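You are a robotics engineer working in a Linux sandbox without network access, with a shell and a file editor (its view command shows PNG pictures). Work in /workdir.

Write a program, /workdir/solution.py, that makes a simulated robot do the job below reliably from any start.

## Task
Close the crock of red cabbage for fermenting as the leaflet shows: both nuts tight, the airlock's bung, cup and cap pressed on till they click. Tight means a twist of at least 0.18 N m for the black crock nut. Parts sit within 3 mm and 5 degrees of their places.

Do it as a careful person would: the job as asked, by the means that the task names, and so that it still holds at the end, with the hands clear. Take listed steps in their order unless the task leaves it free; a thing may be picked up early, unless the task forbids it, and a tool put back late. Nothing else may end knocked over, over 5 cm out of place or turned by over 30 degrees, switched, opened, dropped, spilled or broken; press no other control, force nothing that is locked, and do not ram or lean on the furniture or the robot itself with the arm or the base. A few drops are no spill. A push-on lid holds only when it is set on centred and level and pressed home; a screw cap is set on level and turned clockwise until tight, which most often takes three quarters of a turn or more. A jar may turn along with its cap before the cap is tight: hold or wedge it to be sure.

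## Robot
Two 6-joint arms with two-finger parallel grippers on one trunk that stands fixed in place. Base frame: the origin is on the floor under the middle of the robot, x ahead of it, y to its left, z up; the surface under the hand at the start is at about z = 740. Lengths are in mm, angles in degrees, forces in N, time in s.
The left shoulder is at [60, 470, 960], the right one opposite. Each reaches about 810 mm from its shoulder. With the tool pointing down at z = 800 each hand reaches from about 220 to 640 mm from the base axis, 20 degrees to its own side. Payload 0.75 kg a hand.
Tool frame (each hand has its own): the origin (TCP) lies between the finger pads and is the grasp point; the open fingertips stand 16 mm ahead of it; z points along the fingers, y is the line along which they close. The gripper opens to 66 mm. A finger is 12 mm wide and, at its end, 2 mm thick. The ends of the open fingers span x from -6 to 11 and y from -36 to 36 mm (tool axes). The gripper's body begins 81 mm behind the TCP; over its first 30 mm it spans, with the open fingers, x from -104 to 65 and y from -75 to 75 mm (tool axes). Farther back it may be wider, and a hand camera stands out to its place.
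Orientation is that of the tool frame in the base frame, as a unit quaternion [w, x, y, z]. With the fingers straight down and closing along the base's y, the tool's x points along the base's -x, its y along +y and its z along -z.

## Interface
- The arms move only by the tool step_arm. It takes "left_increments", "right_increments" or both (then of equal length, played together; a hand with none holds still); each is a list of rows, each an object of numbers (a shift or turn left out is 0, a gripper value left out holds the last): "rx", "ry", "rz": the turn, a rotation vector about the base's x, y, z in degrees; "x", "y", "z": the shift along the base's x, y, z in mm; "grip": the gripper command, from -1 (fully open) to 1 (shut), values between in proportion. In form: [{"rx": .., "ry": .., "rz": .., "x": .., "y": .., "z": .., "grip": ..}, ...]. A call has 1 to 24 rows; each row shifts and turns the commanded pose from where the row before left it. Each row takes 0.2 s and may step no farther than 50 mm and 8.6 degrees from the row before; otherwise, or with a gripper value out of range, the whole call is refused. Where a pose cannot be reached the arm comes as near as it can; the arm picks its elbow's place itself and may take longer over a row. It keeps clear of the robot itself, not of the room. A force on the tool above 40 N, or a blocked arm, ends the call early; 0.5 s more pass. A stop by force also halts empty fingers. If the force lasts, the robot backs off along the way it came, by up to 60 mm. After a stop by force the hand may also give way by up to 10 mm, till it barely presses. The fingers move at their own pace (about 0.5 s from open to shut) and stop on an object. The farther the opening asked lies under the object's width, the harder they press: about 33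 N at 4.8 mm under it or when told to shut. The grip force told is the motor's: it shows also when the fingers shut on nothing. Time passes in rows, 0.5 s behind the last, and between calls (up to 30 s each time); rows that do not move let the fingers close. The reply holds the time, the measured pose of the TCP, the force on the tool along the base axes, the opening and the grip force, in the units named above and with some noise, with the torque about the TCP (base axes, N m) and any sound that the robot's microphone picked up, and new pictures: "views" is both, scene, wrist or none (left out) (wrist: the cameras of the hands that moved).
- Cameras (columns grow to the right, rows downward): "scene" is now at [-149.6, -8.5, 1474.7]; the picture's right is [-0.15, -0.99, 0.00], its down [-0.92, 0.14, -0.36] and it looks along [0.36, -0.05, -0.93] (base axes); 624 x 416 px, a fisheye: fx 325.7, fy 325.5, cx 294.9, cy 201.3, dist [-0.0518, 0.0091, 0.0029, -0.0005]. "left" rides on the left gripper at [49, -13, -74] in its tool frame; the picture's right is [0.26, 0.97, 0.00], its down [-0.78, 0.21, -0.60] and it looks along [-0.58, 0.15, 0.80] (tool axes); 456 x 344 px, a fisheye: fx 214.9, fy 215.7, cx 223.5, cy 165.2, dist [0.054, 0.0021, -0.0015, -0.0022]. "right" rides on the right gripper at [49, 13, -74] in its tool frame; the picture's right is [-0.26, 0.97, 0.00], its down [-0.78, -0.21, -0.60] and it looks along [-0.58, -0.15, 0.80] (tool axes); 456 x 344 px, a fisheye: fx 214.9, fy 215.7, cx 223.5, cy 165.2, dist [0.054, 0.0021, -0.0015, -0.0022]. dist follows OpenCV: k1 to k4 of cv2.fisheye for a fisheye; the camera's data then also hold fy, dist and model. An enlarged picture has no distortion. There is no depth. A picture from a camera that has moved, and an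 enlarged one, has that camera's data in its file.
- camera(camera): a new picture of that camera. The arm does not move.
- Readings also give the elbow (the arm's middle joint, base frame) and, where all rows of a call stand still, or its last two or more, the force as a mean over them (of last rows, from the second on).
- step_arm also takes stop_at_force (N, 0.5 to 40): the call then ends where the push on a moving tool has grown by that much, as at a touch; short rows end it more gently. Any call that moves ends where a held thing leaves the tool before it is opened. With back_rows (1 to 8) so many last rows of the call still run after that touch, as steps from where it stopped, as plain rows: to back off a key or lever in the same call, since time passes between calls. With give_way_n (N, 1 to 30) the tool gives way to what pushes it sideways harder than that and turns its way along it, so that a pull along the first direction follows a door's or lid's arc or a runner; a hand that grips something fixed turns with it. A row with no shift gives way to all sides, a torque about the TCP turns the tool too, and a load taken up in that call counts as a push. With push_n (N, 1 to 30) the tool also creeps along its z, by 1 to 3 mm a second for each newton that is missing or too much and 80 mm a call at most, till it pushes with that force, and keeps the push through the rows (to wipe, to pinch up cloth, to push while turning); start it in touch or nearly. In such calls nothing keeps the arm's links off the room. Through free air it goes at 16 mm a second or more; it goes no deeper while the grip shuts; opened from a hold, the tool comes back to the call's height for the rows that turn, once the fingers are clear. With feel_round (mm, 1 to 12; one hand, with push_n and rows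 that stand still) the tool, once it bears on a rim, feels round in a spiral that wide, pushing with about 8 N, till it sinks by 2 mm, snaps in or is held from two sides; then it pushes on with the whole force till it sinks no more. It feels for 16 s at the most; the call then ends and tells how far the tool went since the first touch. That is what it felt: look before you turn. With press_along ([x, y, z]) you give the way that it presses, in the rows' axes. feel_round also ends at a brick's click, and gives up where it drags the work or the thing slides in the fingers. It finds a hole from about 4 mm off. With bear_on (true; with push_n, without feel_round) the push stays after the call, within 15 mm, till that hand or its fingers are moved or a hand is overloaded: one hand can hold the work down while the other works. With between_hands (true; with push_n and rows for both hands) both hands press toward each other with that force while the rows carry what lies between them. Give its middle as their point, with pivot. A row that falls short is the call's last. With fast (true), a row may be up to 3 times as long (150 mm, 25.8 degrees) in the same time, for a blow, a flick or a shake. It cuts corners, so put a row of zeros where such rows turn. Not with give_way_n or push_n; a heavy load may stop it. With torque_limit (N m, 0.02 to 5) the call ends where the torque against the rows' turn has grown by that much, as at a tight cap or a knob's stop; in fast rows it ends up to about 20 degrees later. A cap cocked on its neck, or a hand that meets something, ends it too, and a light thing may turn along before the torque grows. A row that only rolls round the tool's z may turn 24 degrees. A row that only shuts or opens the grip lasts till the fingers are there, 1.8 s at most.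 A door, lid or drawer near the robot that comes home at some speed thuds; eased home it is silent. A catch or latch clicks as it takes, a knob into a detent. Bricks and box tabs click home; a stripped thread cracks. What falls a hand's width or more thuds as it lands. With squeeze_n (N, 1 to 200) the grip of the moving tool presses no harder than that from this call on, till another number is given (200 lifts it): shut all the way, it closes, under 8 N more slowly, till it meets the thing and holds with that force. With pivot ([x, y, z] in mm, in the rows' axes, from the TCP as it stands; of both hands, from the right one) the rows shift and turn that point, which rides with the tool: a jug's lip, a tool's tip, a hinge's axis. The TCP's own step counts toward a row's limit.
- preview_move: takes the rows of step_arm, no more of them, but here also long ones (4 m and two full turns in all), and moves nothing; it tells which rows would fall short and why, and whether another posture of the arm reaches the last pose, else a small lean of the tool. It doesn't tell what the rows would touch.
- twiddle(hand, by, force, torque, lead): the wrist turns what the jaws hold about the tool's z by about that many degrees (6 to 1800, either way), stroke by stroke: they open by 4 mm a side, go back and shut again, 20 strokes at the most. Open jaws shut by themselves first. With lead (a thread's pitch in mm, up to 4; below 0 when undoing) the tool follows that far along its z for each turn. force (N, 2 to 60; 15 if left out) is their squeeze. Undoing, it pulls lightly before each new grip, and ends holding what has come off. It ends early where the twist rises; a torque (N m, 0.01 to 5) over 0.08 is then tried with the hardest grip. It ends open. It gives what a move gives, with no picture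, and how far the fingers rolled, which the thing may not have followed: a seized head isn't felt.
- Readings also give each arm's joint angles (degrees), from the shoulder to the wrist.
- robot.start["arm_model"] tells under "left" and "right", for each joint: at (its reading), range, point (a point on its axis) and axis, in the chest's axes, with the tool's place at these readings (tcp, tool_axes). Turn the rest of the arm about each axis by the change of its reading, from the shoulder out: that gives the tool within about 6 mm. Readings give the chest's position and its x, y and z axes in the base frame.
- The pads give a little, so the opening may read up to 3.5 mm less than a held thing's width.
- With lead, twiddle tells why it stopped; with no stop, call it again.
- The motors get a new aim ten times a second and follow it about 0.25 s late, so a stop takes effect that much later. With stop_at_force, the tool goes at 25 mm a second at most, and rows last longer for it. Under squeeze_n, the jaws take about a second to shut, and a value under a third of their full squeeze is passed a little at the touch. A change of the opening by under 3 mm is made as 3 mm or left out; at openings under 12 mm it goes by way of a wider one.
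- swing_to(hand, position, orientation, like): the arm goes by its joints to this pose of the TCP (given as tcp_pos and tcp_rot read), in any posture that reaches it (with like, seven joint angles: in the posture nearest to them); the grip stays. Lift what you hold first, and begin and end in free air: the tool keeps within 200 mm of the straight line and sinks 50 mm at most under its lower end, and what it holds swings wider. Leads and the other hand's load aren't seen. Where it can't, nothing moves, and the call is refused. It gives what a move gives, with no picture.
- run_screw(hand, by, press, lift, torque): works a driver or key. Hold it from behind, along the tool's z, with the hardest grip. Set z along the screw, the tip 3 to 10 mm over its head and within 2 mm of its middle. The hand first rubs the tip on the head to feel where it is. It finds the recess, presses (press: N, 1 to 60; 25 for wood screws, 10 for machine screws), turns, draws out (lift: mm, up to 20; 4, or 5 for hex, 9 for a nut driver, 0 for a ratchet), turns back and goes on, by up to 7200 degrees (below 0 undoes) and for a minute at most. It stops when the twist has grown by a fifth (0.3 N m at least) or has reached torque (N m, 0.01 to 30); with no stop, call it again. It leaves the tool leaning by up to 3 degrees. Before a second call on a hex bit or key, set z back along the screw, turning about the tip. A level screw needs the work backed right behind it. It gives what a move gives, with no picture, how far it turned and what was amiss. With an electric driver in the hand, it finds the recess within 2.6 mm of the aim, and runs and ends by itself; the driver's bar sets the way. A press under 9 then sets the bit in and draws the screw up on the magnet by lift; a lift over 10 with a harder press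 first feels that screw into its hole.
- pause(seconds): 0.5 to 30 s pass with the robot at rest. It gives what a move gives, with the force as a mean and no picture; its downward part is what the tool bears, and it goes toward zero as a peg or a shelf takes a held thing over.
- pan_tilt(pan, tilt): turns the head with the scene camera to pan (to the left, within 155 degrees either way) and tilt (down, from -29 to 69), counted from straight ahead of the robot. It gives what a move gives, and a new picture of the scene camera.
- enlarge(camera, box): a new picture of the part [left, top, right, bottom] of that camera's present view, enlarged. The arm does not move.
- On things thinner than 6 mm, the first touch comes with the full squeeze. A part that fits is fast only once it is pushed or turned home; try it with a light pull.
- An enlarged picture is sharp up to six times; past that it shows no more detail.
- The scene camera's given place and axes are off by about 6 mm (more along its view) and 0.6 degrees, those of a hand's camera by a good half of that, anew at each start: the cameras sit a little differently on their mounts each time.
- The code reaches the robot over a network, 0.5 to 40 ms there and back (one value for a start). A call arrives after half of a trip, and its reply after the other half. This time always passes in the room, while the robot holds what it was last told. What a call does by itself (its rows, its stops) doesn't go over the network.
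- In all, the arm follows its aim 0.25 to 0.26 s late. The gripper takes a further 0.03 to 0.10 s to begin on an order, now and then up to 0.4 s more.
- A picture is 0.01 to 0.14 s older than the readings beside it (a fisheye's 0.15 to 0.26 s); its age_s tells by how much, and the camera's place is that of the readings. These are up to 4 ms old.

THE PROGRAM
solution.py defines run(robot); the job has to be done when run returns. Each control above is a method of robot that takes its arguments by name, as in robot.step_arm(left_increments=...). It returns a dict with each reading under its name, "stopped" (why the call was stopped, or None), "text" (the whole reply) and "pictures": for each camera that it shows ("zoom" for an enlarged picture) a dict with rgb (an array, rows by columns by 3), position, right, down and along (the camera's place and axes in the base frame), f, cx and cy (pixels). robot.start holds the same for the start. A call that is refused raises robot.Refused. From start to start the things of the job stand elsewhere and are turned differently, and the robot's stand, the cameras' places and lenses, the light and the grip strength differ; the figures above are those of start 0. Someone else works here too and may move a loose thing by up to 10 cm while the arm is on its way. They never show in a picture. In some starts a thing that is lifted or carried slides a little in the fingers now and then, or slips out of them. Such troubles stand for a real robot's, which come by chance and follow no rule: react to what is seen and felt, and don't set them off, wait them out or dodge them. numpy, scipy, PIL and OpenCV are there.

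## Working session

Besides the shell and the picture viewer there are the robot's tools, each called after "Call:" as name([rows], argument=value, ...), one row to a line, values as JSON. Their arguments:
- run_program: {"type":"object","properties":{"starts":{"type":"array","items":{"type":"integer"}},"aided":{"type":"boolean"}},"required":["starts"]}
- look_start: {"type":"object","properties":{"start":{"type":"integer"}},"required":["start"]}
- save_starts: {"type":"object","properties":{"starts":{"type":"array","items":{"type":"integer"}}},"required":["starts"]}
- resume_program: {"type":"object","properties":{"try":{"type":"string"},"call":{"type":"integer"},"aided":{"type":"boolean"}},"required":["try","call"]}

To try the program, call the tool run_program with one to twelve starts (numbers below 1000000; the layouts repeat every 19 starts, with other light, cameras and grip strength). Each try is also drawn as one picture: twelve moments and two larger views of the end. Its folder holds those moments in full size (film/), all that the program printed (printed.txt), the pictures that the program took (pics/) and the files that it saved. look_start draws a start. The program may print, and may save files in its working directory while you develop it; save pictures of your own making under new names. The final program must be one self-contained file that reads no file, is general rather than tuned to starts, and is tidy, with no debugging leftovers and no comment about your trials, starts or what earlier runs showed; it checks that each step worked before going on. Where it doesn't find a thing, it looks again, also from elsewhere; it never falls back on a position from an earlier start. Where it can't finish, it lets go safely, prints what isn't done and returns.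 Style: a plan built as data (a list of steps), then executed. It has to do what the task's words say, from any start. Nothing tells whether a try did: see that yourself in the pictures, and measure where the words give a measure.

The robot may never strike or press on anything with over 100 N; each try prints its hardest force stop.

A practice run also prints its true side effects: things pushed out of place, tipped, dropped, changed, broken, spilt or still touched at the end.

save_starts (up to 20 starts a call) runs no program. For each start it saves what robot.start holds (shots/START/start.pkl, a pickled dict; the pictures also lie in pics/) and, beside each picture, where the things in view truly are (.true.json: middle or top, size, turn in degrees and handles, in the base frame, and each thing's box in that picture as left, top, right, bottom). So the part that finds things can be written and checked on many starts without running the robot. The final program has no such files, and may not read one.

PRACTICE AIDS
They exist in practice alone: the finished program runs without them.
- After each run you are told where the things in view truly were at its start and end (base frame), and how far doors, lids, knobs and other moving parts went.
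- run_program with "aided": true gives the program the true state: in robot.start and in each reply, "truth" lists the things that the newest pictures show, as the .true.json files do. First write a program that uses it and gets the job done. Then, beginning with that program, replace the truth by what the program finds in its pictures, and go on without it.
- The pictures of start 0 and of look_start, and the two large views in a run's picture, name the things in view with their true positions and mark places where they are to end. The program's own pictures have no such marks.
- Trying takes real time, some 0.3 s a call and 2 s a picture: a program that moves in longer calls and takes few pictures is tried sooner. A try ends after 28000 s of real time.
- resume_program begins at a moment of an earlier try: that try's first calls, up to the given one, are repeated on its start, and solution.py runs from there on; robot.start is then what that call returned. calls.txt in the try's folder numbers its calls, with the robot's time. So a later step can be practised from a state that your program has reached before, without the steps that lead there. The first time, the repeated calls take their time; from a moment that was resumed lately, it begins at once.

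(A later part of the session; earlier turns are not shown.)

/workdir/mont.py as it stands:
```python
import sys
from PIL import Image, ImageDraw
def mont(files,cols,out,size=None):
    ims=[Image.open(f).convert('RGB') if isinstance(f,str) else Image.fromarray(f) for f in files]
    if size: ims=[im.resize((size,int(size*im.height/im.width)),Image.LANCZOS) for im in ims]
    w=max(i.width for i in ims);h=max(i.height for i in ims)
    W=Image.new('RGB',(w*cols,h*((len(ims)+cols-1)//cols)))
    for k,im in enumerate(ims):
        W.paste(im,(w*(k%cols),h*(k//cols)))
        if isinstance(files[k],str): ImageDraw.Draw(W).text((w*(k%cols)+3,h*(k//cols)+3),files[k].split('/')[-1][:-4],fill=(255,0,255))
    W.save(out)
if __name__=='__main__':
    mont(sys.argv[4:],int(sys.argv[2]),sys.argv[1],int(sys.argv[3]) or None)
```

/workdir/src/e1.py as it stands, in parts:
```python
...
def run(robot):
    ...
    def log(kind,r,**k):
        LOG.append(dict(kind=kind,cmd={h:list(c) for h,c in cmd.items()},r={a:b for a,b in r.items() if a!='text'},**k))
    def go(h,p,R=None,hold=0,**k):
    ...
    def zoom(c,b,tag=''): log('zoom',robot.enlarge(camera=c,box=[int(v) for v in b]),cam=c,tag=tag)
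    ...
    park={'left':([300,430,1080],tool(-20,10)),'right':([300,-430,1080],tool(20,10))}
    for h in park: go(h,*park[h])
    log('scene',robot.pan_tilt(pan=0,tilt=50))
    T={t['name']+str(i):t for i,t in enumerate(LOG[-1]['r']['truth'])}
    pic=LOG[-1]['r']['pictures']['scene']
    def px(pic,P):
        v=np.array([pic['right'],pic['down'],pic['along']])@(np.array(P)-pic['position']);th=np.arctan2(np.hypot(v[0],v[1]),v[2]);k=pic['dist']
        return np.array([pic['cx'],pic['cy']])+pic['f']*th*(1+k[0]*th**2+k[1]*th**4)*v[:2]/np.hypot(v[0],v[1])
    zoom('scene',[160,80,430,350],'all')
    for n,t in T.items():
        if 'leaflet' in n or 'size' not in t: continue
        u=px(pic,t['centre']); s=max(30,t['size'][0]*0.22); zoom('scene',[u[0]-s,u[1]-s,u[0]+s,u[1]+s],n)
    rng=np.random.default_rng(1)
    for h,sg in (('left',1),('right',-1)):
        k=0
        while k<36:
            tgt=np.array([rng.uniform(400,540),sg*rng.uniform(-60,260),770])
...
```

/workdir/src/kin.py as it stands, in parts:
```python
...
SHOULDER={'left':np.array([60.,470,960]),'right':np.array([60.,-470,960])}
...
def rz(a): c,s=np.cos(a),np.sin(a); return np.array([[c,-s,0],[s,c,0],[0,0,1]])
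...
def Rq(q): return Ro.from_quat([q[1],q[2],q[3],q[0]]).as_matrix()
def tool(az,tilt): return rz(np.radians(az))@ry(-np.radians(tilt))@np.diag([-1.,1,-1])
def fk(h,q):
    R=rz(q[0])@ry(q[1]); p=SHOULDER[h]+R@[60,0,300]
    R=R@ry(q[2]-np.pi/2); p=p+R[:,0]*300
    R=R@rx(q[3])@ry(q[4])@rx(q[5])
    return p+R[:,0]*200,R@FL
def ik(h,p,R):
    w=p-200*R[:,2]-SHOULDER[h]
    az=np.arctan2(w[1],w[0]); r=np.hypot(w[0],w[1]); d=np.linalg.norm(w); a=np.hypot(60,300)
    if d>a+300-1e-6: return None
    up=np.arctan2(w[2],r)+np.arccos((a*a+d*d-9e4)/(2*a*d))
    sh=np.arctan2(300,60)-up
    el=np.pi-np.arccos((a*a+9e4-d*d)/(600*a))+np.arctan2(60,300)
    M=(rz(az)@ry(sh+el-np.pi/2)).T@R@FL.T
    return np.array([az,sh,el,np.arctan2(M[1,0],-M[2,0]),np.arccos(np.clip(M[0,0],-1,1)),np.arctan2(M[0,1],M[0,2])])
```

View /workdir/tmp/a.png

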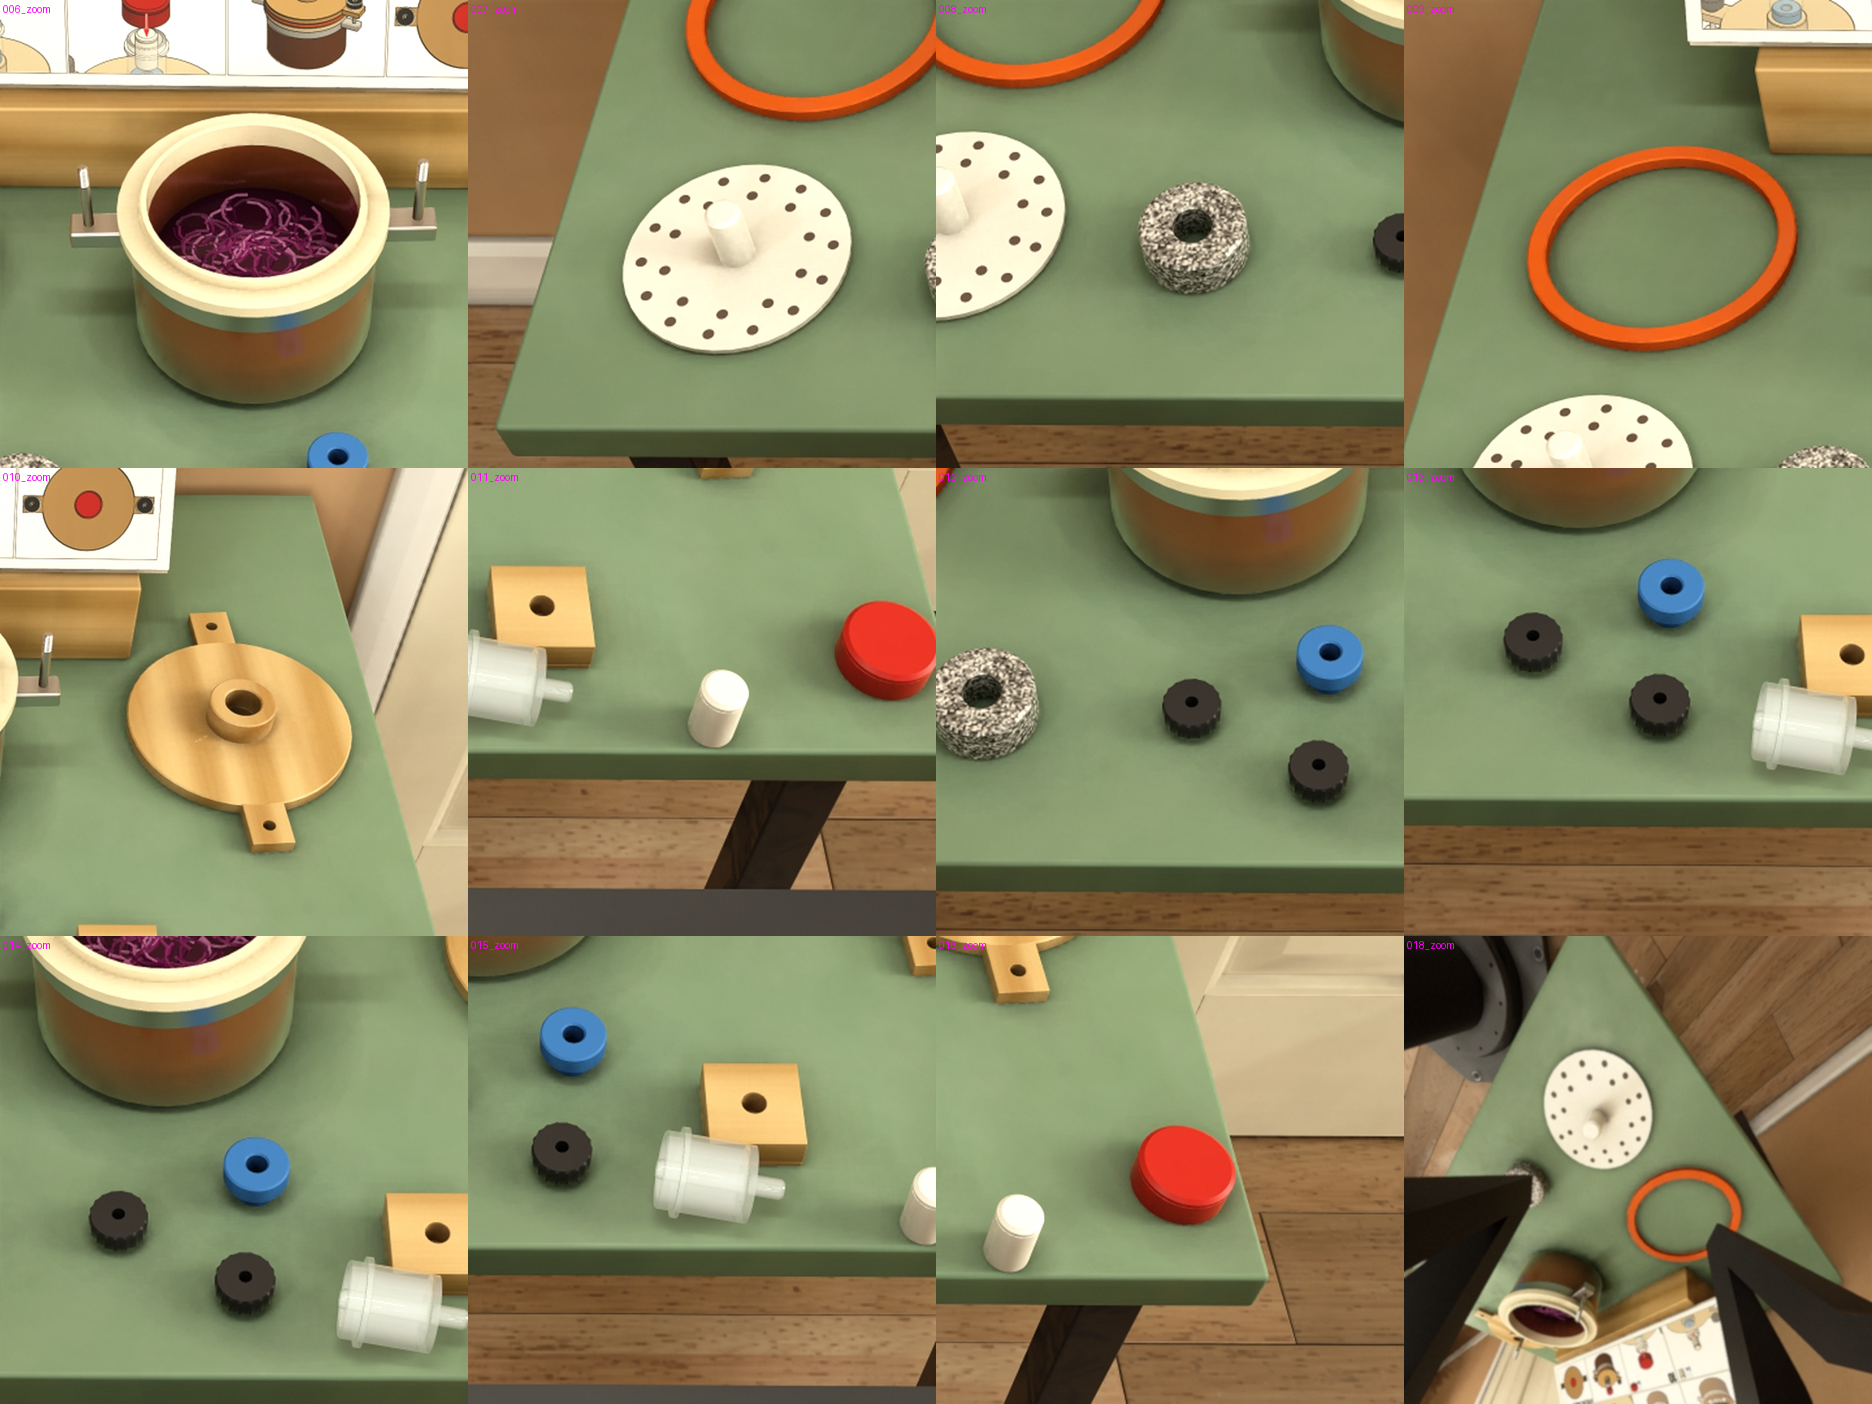

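View /workdir/tmp/b.png

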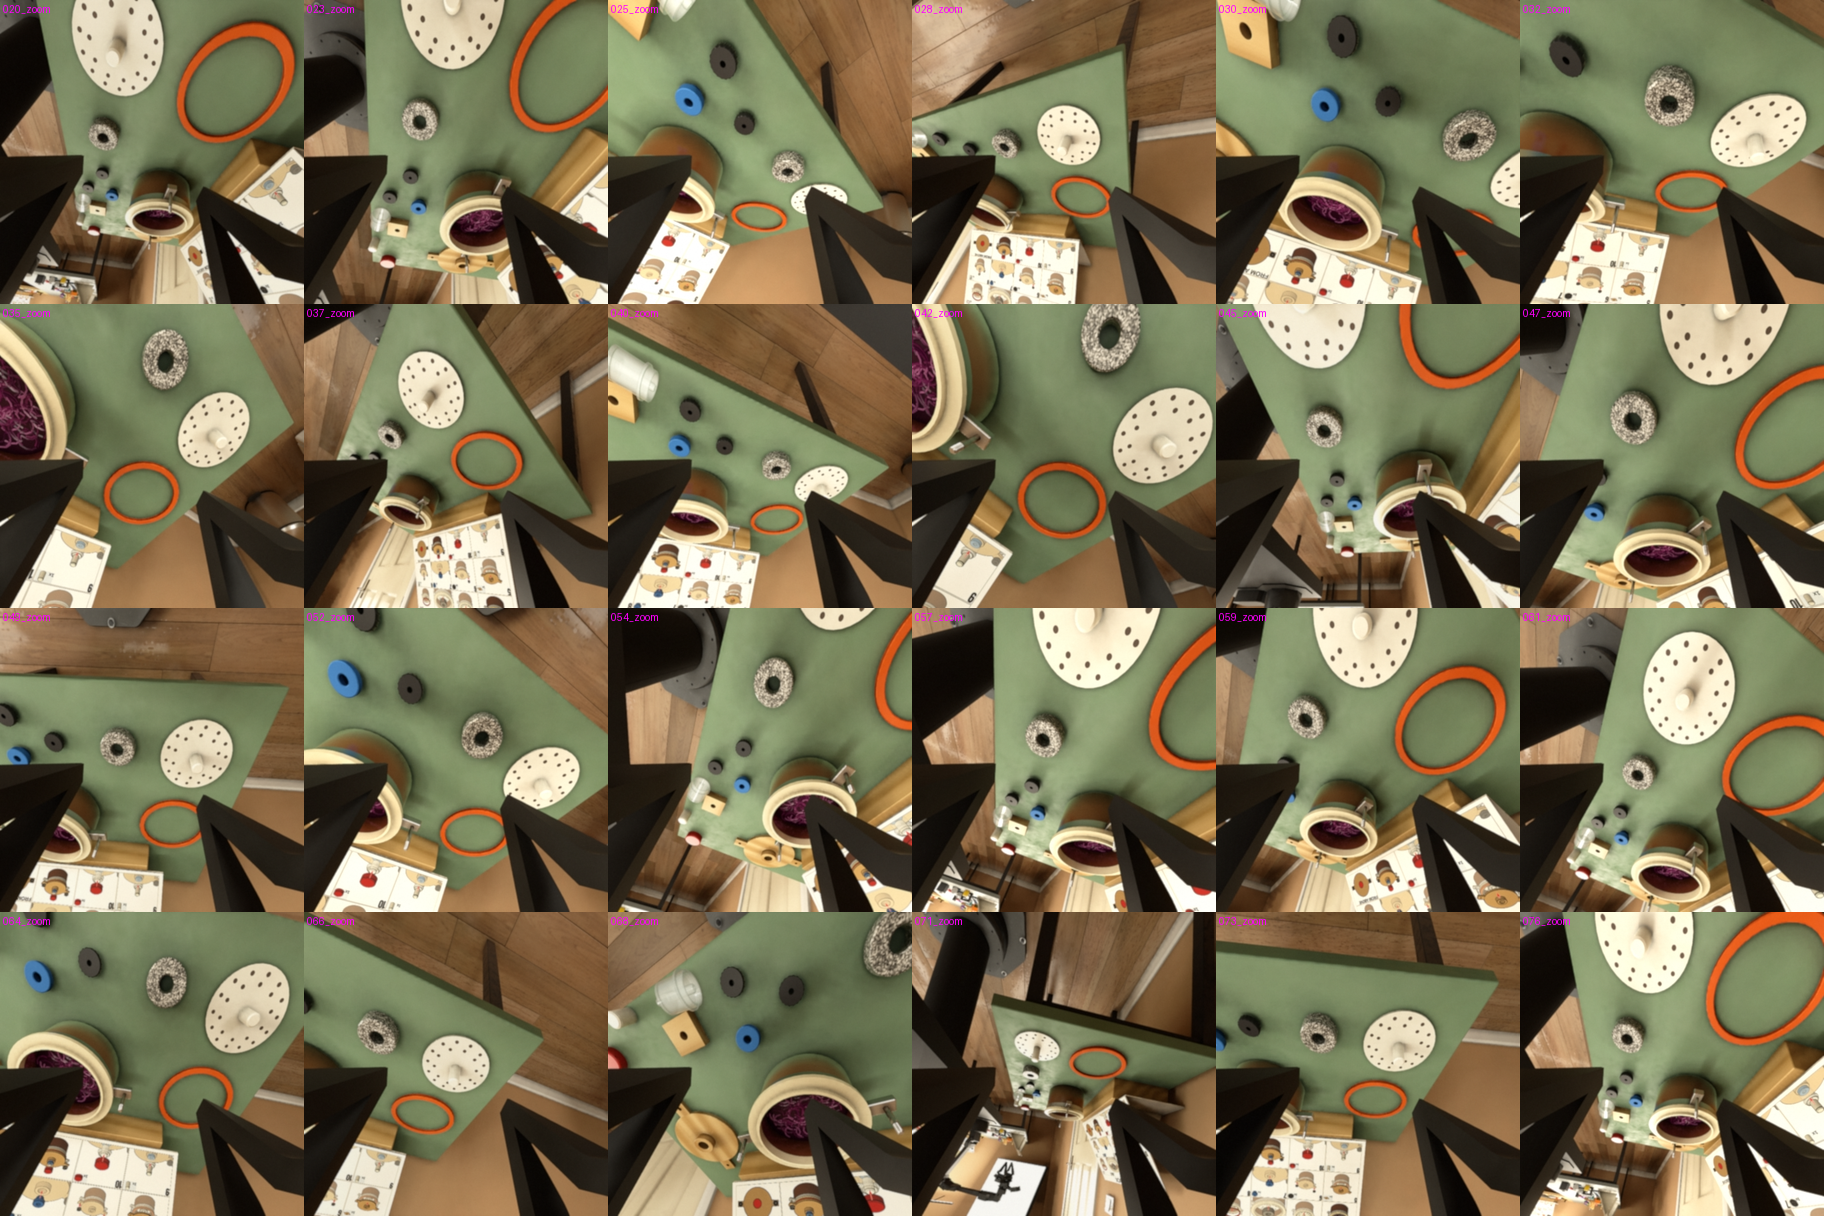

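```bash
cd /workdir; sed -i 's/\[60,0,300\]/[59.55,0,300]/; s/np.hypot(60,300)/np.hypot(59.55,300)/; s/arctan2(300,60)/arctan2(300,59.55)/; s/arctan2(60,300)/arctan2(59.55,300)/' src/kin.py
python3 - <<'EOF'
s=open('src/e1.py').read()
i=s.index("    zoom('scene',[160")
s=s[:i]+'''    crock=[t for t in T.values() if 'red cabbage' in t['name']][0]; cc=np.array(crock['centre'])
    a=np.radians(crock['yaw']); u=np.array([np.cos(a),np.sin(a),0])
    items=[(n,np.array(t['centre']),max(t['size'])*0.5+14) for n,t in T.items() if 'size' in t and 'leaflet' not in n]
    items+=[('stud',cc+s*u*97+[0,0,48],45) for s in(1,-1)]
    items+=[('ear',np.array(t['centre'])+[-95,0,-8],45) for t in T.values() if 'lid' in t['name']]
    items+=[('boss',np.array(t['centre'])+[0,0,0],45) for t in T.values() if 'lid' in t['name']]
    items+=[('rim',cc+[-65,0,40],45)]
    for h,sg in (('left',1),('right',-1)):
        for n,c,rad in items:
            if (c[1]>0)!=(sg>0): continue
            for el,dist in ((22,300),(45,230),(70,230)):
                d=c-SHOULDER[h]
                for daz in (0,20*sg,40*sg,-20*sg,60*sg):
                    R=tool(np.degrees(np.arctan2(d[1],d[0]))+daz,90-el-28)
                    look=R@np.array([-0.47,0.13*sg,0.87]); cam=c-look*(dist+(60 if rad>70 else 0)); p=cam-R@np.array([49,-13*sg,-74])
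                    q=ik(h,p,R)
                    if q is None or q[2]<np.radians(30) or q[2]>np.radians(160) or q[4]<np.radians(10) or p[0]>590 or p[2]<815: continue
                    if np.hypot(*(p-cc)[:2])<175 and p[2]<905: continue
                    go(h,[cmd[h][0][0],cmd[h][0][1],max(cmd[h][0][2],940)])
                    go(h,[p[0],p[1],max(p[2],940)],R); go(h,p,R,hold=1,views='wrist')
                    pic=LOG[-1]['r']['pictures'][h]; uv=px(pic,c); s=215*rad/np.linalg.norm(c-cam)+14
                    zoom(h,[uv[0]-s,max(0,uv[1]-s),uv[0]+s,uv[1]+s],n); break
        go(h,[cmd[h][0][0],cmd[h][0][1],max(cmd[h][0][2],940)]); go(h,*park[h])
    pickle.dump(LOG,open('log.pkl','wb'))
'''
open('src/e2.py','w').write(s)
EOF
cat src/kin.py src/e2.py > solution.py
```

```text
(no output)
```

Call:
run_program(starts=[0,7], aided=true)

```text
start 0: the program ran to its end; ended at 192 s after 179 calls; force stops 0; side effects: none; picture: runs/006_start0/film.png
truly, at the start (base frame, mm): red cabbage crock middle [521.0, 12.0, 806.0], turned -88.0 degrees; cabbage press middle [389.0, 269.0, 761.0], turned 71.0 degrees; crock weight middle [375.0, 140.0, 752.0], turned 174.0 degrees; crock gasket middle [558.0, 252.0, 744.0], turned -90.0 degrees; crock lid middle [566.0, -229.0, 754.0], turned 4.0 degrees; airlock float middle [303.0, -204.0, 759.0], turned 47.0 degrees; black crock nut middle [372.0, 35.0, 749.0], turned -126.0 degrees; black crock nut middle [336.0, -29.0, 749.0], turned 49.0 degrees; airlock bung middle [400.0, -36.0, 752.0], turned 125.0 degrees; airlock cup middle [317.0, -104.0, 760.0], turned -44.0 degrees; airlock cap middle [342.0, -296.0, 750.0], turned 82.0 degrees; airlock holder middle [360.0, -125.0, 750.0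], turned -90.0 degrees; fermenting crock leaflet middle [748.0, 29.0, 943.0], turned -91.0 degrees
truly, at the end (base frame, mm): red cabbage crock middle [521.0, 12.0, 806.0], turned -88.0 degrees; cabbage press middle [389.0, 269.0, 761.0], turned 71.0 degrees; crock weight middle [375.0, 140.0, 752.0], turned 174.0 degrees; crock gasket middle [558.0, 252.0, 744.0], turned -90.0 degrees; crock lid middle [566.0, -229.0, 754.0], turned 4.0 degrees; airlock float middle [303.0, -204.0, 759.0], turned 47.0 degrees; black crock nut middle [372.0, 35.0, 749.0], turned -126.0 degrees; black crock nut middle [336.0, -29.0, 749.0], turned 49.0 degrees; airlock bung middle [400.0, -36.0, 752.0], turned 125.0 degrees; airlock cup middle [317.0, -104.0, 760.0], turned -44.0 degrees; airlock cap middle [342.0, -296.0, 750.0], turned 82.0 degrees
truly, parts that move: light switch rocker turns from -7 (shut) to 7 (open) degrees: 7 at the start, 7 to 7 on the way, 7 at the end

start 7: the program ran to its end; ended at 191 s after 183 calls; force stops 0; side effects: none; picture: runs/006_start7/film.png
truly, at the start (base frame, mm): red cabbage crock middle [525.0, 20.0, 806.0], turned -90.0 degrees; cabbage press middle [376.0, 275.0, 761.0], turned -85.0 degrees; crock weight middle [380.0, 93.0, 752.0], turned -82.0 degrees; crock gasket middle [547.0, 261.0, 744.0], turned 90.0 degrees; crock lid middle [542.0, -216.0, 754.0], turned 1.0 degrees; airlock float middle [408.0, -61.0, 759.0], turned 178.0 degrees; black crock nut middle [293.0, 174.0, 749.0], turned -82.0 degrees; black crock nut middle [403.0, 159.0, 749.0], turned 155.0 degrees; airlock bung middle [374.0, 12.0, 752.0], turned 138.0 degrees; airlock cup middle [383.0, -134.0, 776.0], turned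 -90.0 degrees; airlock cap middle [342.0, -241.0, 750.0], turned -128.0 degrees; airlock holder middle [383.0, -134.0, 750.0], turned -90.0 degrees; fermenting crock leaflet middle [746.0, 16.0, 943.0], turned -92.0 degrees
truly, at the end (base frame, mm): red cabbage crock middle [525.0, 20.0, 806.0], turned -90.0 degrees; cabbage press middle [376.0, 275.0, 761.0], turned -85.0 degrees; crock weight middle [380.0, 93.0, 752.0], turned -82.0 degrees; crock gasket middle [547.0, 261.0, 744.0], turned 90.0 degrees; crock lid middle [542.0, -216.0, 754.0], turned 1.0 degrees; airlock float middle [408.0, -61.0, 759.0], turned 178.0 degrees; black crock nut middle [293.0, 174.0, 749.0], turned -82.0 degrees; black crock nut middle [403.0, 159.0, 749.0], turned 155.0 degrees; airlock bung middle [374.0, 12.0, 752.0], turned 138.0 degrees; airlock cup middle [383.0, -134.0, 776.0], turned -90.0 degrees; airlock cap middle [342.0, -241.0, 750.0], turned -128.0 degrees
truly, parts that move: light switch rocker turns from -7 (shut) to 7 (open) degrees: 7 at the start, 7 to 7 on the way, 7 at the end
```

```bash
cd /workdir; cat runs/006*/printed.txt; python3 - <<'EOF'
import pickle,glob
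from mont import mont
for s in (0,7):
    L=pickle.load(open(f'runs/006_start{s}/log.pkl','rb'))
    Z=[l for l in L if l['kind']=='zoom']
    print([(i,l['tag'][-8:]) for i,l in enumerate(Z)])
    mont([l['r']['pictures']['zoom']['rgb'][::-1,::-1] for l in Z],8,f'tmp/c{s}.png',228)
EOF
```

```text
[(0, 'e crock0'), (1, 'e crock0'), (2, 'e press1'), (3, 'e press1'), (4, 'e press1'), (5, ' weight2'), (6, ' weight2'), (7, ' weight2'), (8, ' gasket3'), (9, ' gasket3'), (10, ' gasket3'), (11, 'ock nut6'), (12, 'ock nut6'), (13, 'ock nut6'), (14, 'stud'), (15, 'stud'), (16, 'rim'), (17, 'rim'), (18, 'ock lid4'), (19, 'ock lid4'), (20, 'ock lid4'), (21, 'k float5'), (22, 'k float5'), (23, 'k float5'), (24, 'ock nut7'), (25, 'ock nut7'), (26, 'ock nut7'), (27, 'ck bung8'), (28, 'ck bung8'), (29, 'ock cup9'), (30, 'ock cup9'), (31, 'ock cup9'), (32, 'ck cap10'), (33, 'ck cap10'), (34, 'ck cap10'), (35, 'stud'), (36, 'stud'), (37, 'ear'), (38, 'ear'), (39, 'ear'), (40, 'boss'), (41, 'boss'), (42, 'boss')]
[(0, 'e crock0'), (1, 'e crock0'), (2, 'e press1'), (3, 'e press1'), (4, 'e press1'), (5, ' weight2'), (6, ' weight2'), (7, ' weight2'), (8, ' gasket3'), (9, ' gasket3'), (10, ' gasket3'), (11, 'ock nut6'), (12, 'ock nut6'), (13, 'ock nut6'), (14, 'ock nut7'), (15, 'ock nut7'), (16, 'ock nut7'), (17, 'ck bung8'), (18, 'ck bung8'), (19, 'ck bung8'), (20, 'stud'), (21, 'stud'), (22, 'rim'), (23, 'rim'), (24, 'ock lid4'), (25, 'ock lid4'), (26, 'ock lid4'), (27, 'k float5'), (28, 'k float5'), (29, 'k float5'), (30, 'ock cup9'), (31, 'ock cup9'), (32, 'ock cup9'), (33, 'ck cap10'), (34, 'ck cap10'), (35, 'ck cap10'), (36, 'stud'), (37, 'stud'), (38, 'ear'), (39, 'ear'), (40, 'ear'), (41, 'boss'), (42, 'boss'), (43, 'boss')]
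```

View /workdir/tmp/c7.png

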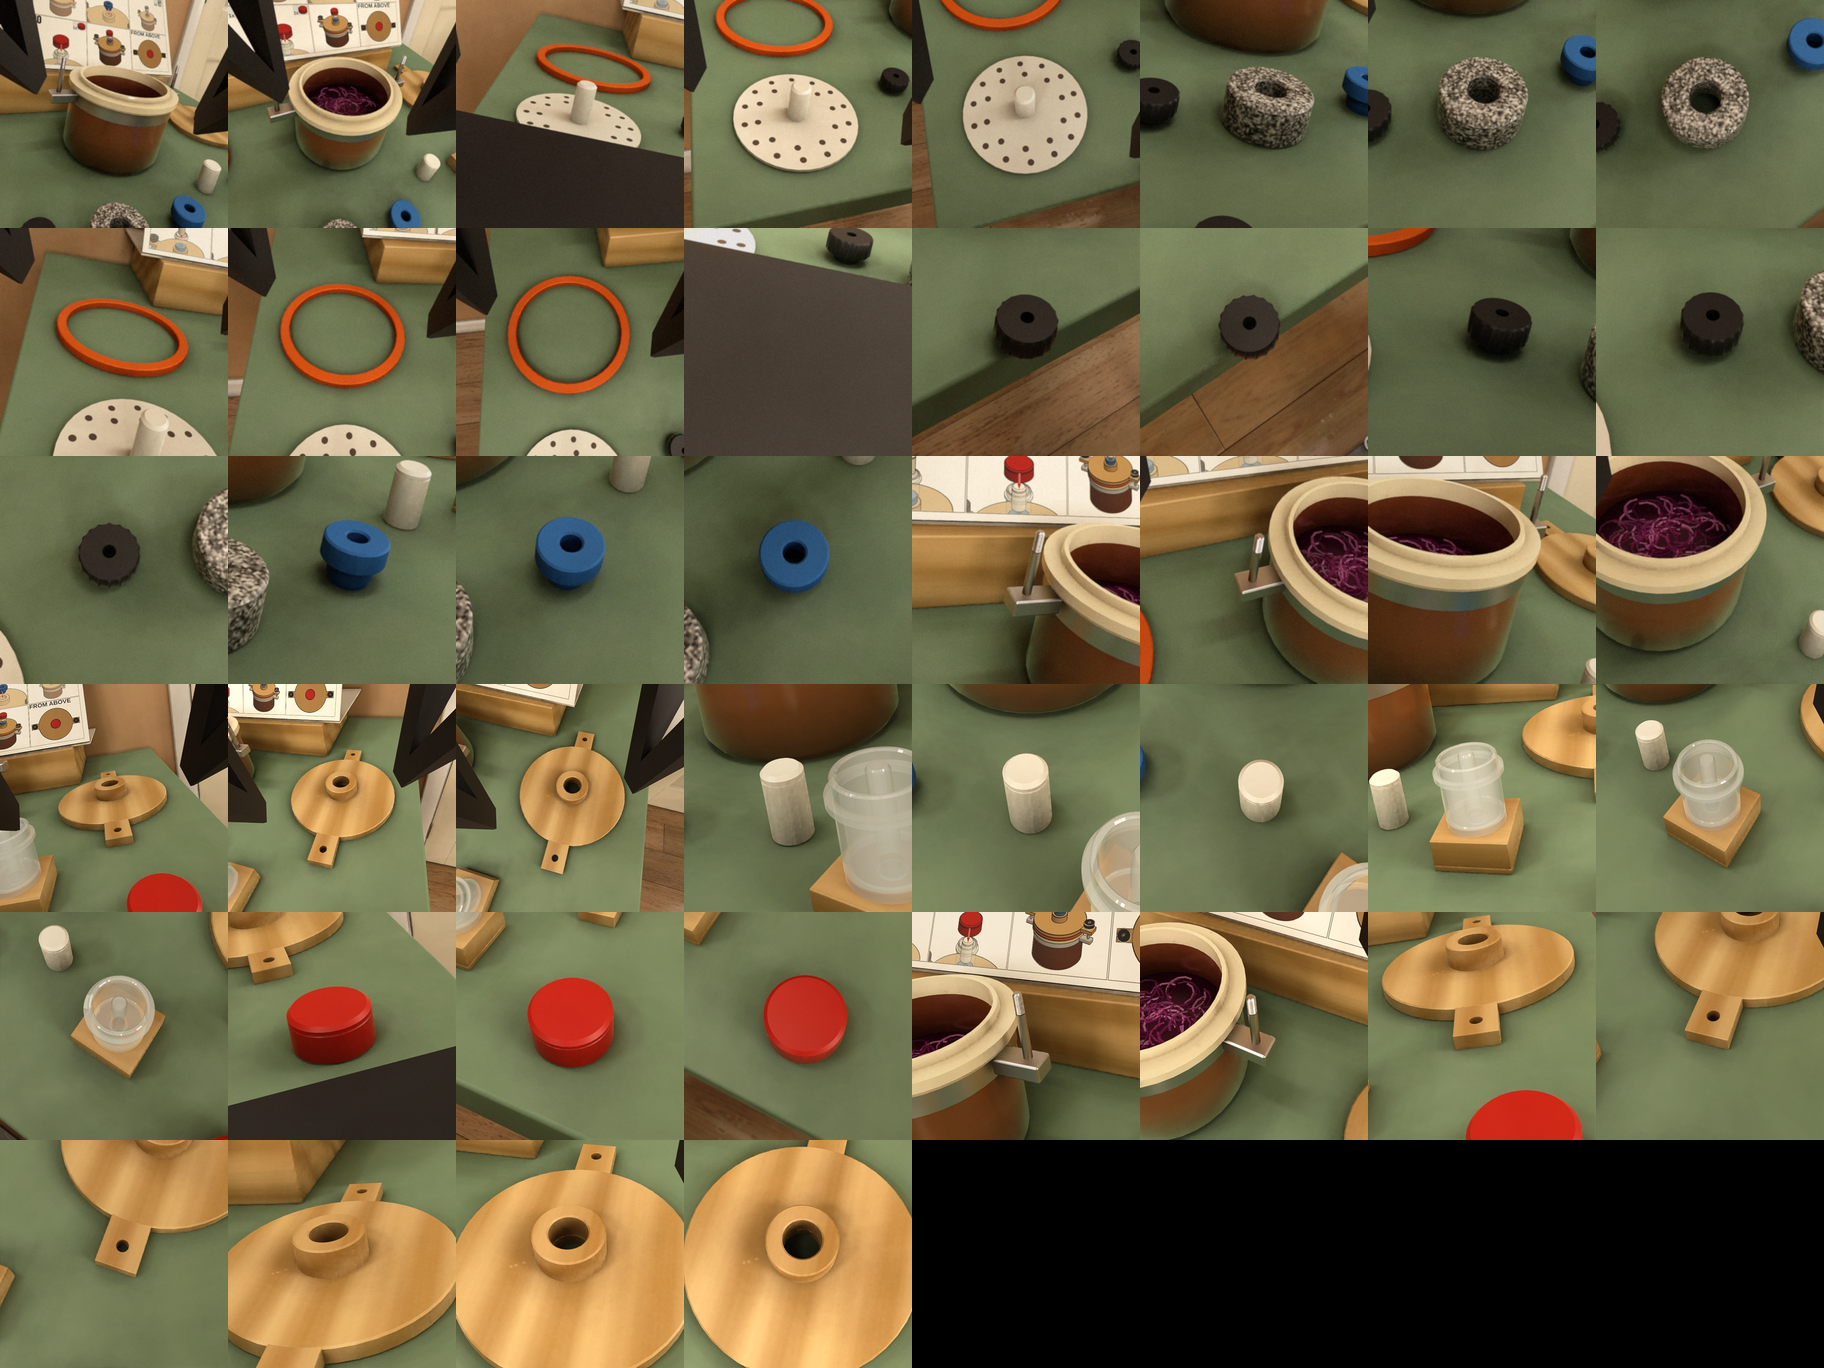

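```bash
cd /workdir; python3 - <<'EOF'
import pickle,glob
from mont import mont
Z={}
for s in (0,7):
    L=pickle.load(open(f'runs/006_start{s}/log.pkl','rb'))
    Z[s]=[l['r']['pictures']['zoom']['rgb'][::-1,::-1] for l in L if l['kind']=='zoom']
mont([Z[7][i] for i in (30,32,20,36,17,14,22,41)]+[Z[0][i] for i in (29,30,31,35)],4,'tmp/a.png')
EOF
```

```text
(no output)
```

View /workdir/tmp/a.png

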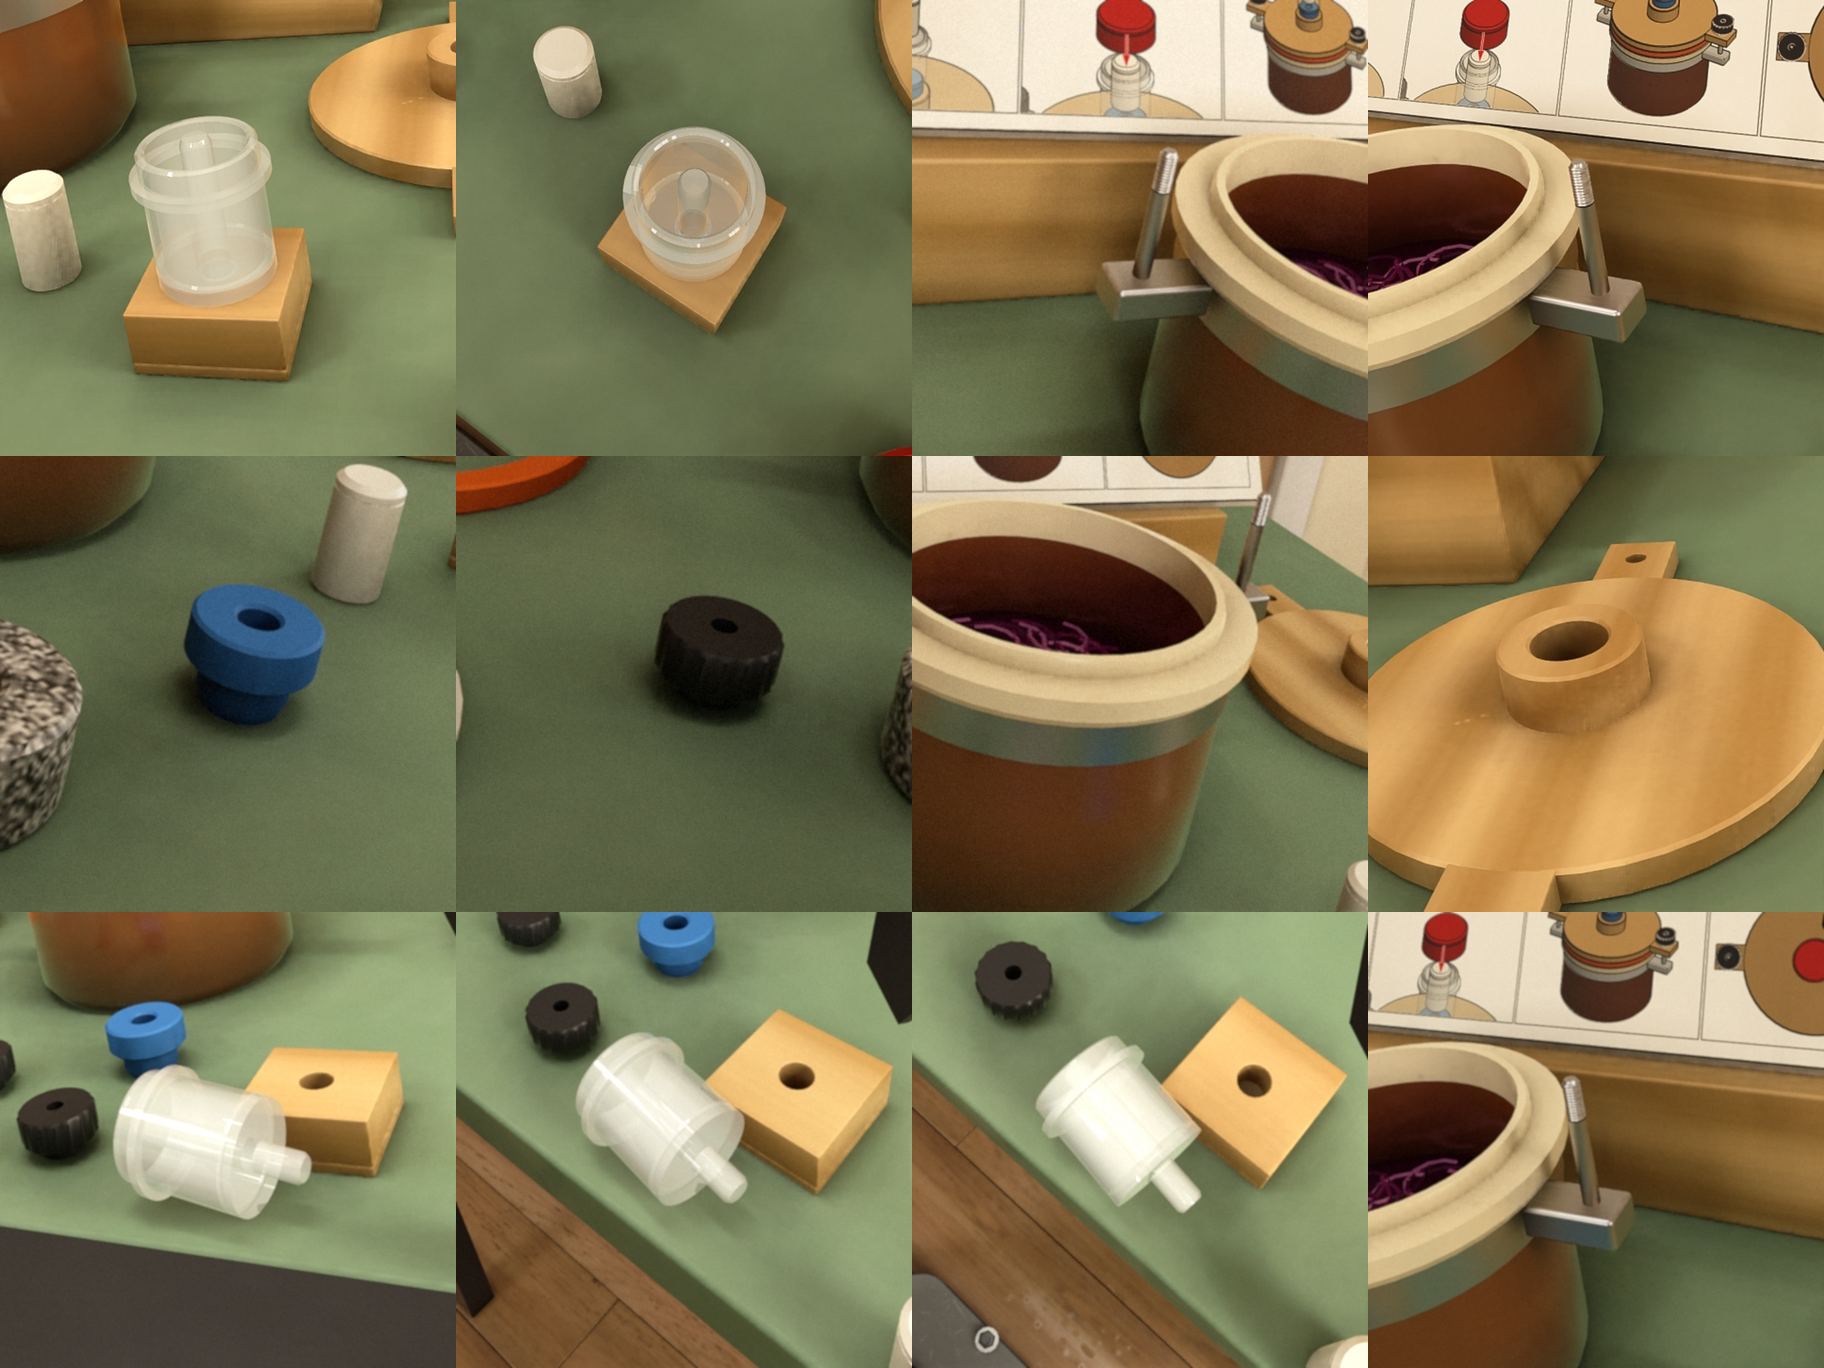

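```bash
cd /workdir; cat > src/e3.py <<'EOF'
import pickle
def run(robot):
    LOG=[]
    cmd={h:[np.array(robot.start[h+'_tcp_pos']),Rq(robot.start[h+'_tcp_rot'])] for h in('left','right')}
    def log(kind,r,**k):
        LOG.append(dict(kind=kind,cmd={h:list(c) for h,c in cmd.items()},r={a:b for a,b in r.items() if a!='text'},**k))
    def go(h,p,R=None,hold=0,**k):
        p=np.array(p,float);R=cmd[h][1] if R is None else R
        d=p-cmd[h][0];w=Ro.from_matrix(R@cmd[h][1].T).as_rotvec(degrees=True)
        n=max(1,int(np.ceil(max(np.linalg.norm(d)/30,np.linalg.norm(w)/7))))
        rows=[dict(zip(('x','y','z','rx','ry','rz'),map(float,np.r_[d,w]/n)))]*n+[{'x':0}]*hold
        while rows:
            r=robot.step_arm(**{h+'_increments':rows[:24]},**k); rows=rows[24:]
        cmd[h]=[p,R]; log('move',r,h=h)
        if r['stopped']: print(r['stopped'])
    def zoom(c,b,tag=''): log('zoom',robot.enlarge(camera=c,box=[int(v) for v in b]),cam=c,tag=tag)
    log('start',robot.start)
    go('left',[420,330,1150],tool(-10,60)); go('right',[420,-330,1150],tool(10,60))
    for g in (-1,-0.5,0,0.5,0.8,1,-1):
        r=robot.step_arm(left_increments=[{'grip':g},{'x':0},{'x':0}],right_increments=[{'grip':g},{'x':0},{'x':0}]); log('grip',r,g=g)
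        print(g,r['left_gripper_width'],r['right_gripper_width'],r['left_grip_force'])
        if g in(-1,0,1):
            for h in cmd: zoom(h,[118,60,338,280],'f'); 
    log('scene',robot.pan_tilt(pan=0,tilt=30))
    go('right',[300,-430,1080],tool(20,10))
    cam=LOG[-2]['r']['pictures']['scene']
    def px(pic,P):
        v=np.array([pic['right'],pic['down'],pic['along']])@(np.array(P)-pic['position']);th=np.arctan2(np.hypot(v[0],v[1]),v[2]);k=pic['dist']
        return np.array([pic['cx'],pic['cy']])+pic['f']*th*(1+k[0]*th**2+k[1]*th**4)*v[:2]/np.hypot(v[0],v[1])
    p=np.array([420,0,1200.])
    for roll in (0,-45,-90,-135):
        R=tool(-90,90)@rz(np.radians(roll))
        go('left',p,R); u=px(cam,p-R[:,2]*70); zoom('scene',[u[0]-60,u[1]-60,u[0]+60,u[1]+60],'side')
    pickle.dump(LOG,open('log.pkl','wb'))
EOF
cat src/kin.py src/e3.py > solution.py
```

```text
(no output)
```

Call:
run_program(starts=[0,7])

```text
start 0: the program ran to its end; ended at 28 s after 27 calls; force stops 0; side effects: none; picture: runs/007_start0/film.png
truly, at the start (base frame, mm): red cabbage crock middle [521.0, 12.0, 806.0], turned -88.0 degrees; cabbage press middle [389.0, 269.0, 761.0], turned 71.0 degrees; crock weight middle [375.0, 140.0, 752.0], turned 174.0 degrees; crock gasket middle [558.0, 252.0, 744.0], turned -90.0 degrees; crock lid middle [566.0, -229.0, 754.0], turned 4.0 degrees; airlock float middle [303.0, -204.0, 759.0], turned 47.0 degrees; black crock nut middle [372.0, 35.0, 749.0], turned -126.0 degrees; black crock nut middle [336.0, -29.0, 749.0], turned 49.0 degrees; airlock bung middle [400.0, -36.0, 752.0], turned 125.0 degrees; airlock cup middle [317.0, -104.0, 760.0], turned -44.0 degrees; airlock cap middle [342.0, -296.0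, 750.0], turned 82.0 degrees; airlock holder middle [360.0, -125.0, 750.0], turned -90.0 degrees; fermenting crock leaflet middle [748.0, 29.0, 943.0], turned -91.0 degrees
truly, at the end (base frame, mm): red cabbage crock middle [521.0, 12.0, 806.0], turned -88.0 degrees; cabbage press middle [389.0, 269.0, 761.0], turned 71.0 degrees; crock weight middle [375.0, 140.0, 752.0], turned 174.0 degrees; crock gasket middle [558.0, 252.0, 744.0], turned -90.0 degrees; crock lid middle [566.0, -229.0, 754.0], turned 4.0 degrees; airlock float middle [303.0, -204.0, 759.0], turned 47.0 degrees; black crock nut middle [372.0, 35.0, 749.0], turned -126.0 degrees; black crock nut middle [336.0, -29.0, 749.0], turned 49.0 degrees; airlock bung middle [400.0, -36.0, 752.0], turned 125.0 degrees; airlock cup middle [317.0, -104.0, 760.0], turned -44.0 degrees; airlock cap middle [342.0, -296.0, 750.0], turned 82.0 degrees; fermenting crock leaflet middle [748.0, 29.0, 943.0], turned -91.0 degrees; light switch rocker middle [834.0, -200.0, 1193.0], turned to 7.0 degrees (shut -7.0, open 7.0)
truly, parts that move: light switch rocker turns from -7 (shut) to 7 (open) degrees: 7 at the start, 7 to 7 on the way, 7 at the end
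-1 66.1 66.1 0.1
-0.5 50.0 50.0 0.0
0 32.9 32.9 0.2
0.5 17.1 17.1 0.0
0.8 5.9 5.9 0.1
1 0.0 0.0 25.6
-1 66.1 65.5 0.1

start 7: the program ran to its end; ended at 26 s after 27 calls; force stops 0; side effects: none; picture: runs/007_start7/film.png
truly, at the start (base frame, mm): red cabbage crock middle [525.0, 20.0, 806.0], turned -90.0 degrees; cabbage press middle [376.0, 275.0, 761.0], turned -85.0 degrees; crock weight middle [380.0, 93.0, 752.0], turned -82.0 degrees; crock gasket middle [547.0, 261.0, 744.0], turned 90.0 degrees; crock lid middle [542.0, -216.0, 754.0], turned 1.0 degrees; airlock float middle [408.0, -61.0, 759.0], turned 178.0 degrees; black crock nut middle [293.0, 174.0, 749.0], turned -82.0 degrees; black crock nut middle [403.0, 159.0, 749.0], turned 155.0 degrees; airlock bung middle [374.0, 12.0, 752.0], turned 138.0 degrees; airlock cup middle [383.0, -134.0, 776.0], turned -90.0 degrees; airlock cap middle [342.0, -241.0, 750.0], turned -128.0 degrees; airlock holder middle [383.0, -134.0, 750.0], turned -90.0 degrees; fermenting crock leaflet middle [746.0, 16.0, 943.0], turned -92.0 degrees
truly, at the end (base frame, mm): red cabbage crock middle [525.0, 20.0, 806.0], turned -90.0 degrees; cabbage press middle [376.0, 275.0, 761.0], turned -85.0 degrees; crock weight middle [380.0, 93.0, 752.0], turned -82.0 degrees; crock gasket middle [547.0, 261.0, 744.0], turned 90.0 degrees; crock lid middle [542.0, -216.0, 754.0], turned 1.0 degrees; airlock float middle [408.0, -61.0, 759.0], turned 178.0 degrees; black crock nut middle [293.0, 174.0, 749.0], turned -82.0 degrees; black crock nut middle [403.0, 159.0, 749.0], turned 155.0 degrees; airlock bung middle [374.0, 12.0, 752.0], turned 138.0 degrees; airlock cup middle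 [383.0, -134.0, 776.0], turned -90.0 degrees; airlock cap middle [342.0, -241.0, 750.0], turned -128.0 degrees; fermenting crock leaflet middle [746.0, 16.0, 943.0], turned -92.0 degrees
truly, parts that move: light switch rocker turns from -7 (shut) to 7 (open) degrees: 7 at the start, 7 to 7 on the way, 7 at the end
-1 66.0 66.0 0.0
-0.5 50.0 50.0 0.2
0 33.0 33.0 0.1
0.5 17.0 17.0 0.0
0.8 6.0 6.0 0.0
1 0.0 0.0 26.2
-1 66.0 66.0 0.0
```

```bash
cd /workdir; cat runs/007*/printed.txt; python3 - <<'EOF'
import pickle,glob
from mont import mont
L=pickle.load(open(f'runs/007_start0/log.pkl','rb'))
Z=[l['r']['pictures']['zoom']['rgb'] for l in L if l['kind']=='zoom']
import numpy as np
g=lambda a:(255*(a/255.)**0.55).astype(np.uint8)
mont([g(z) for z in Z[:6]],3,'tmp/a.png',620)
mont([g(z) for z in Z[8:]],2,'tmp/b.png')
EOF
```

```text
-1 66.1 66.1 0.1
-0.5 50.0 50.0 0.0
0 32.9 32.9 0.2
0.5 17.1 17.1 0.0
0.8 5.9 5.9 0.1
1 0.0 0.0 25.6
-1 66.1 65.5 0.1
-1 66.0 66.0 0.0
-0.5 50.0 50.0 0.2
0 33.0 33.0 0.1
0.5 17.0 17.0 0.0
0.8 6.0 6.0 0.0
1 0.0 0.0 26.2
-1 66.0 66.0 0.0
```

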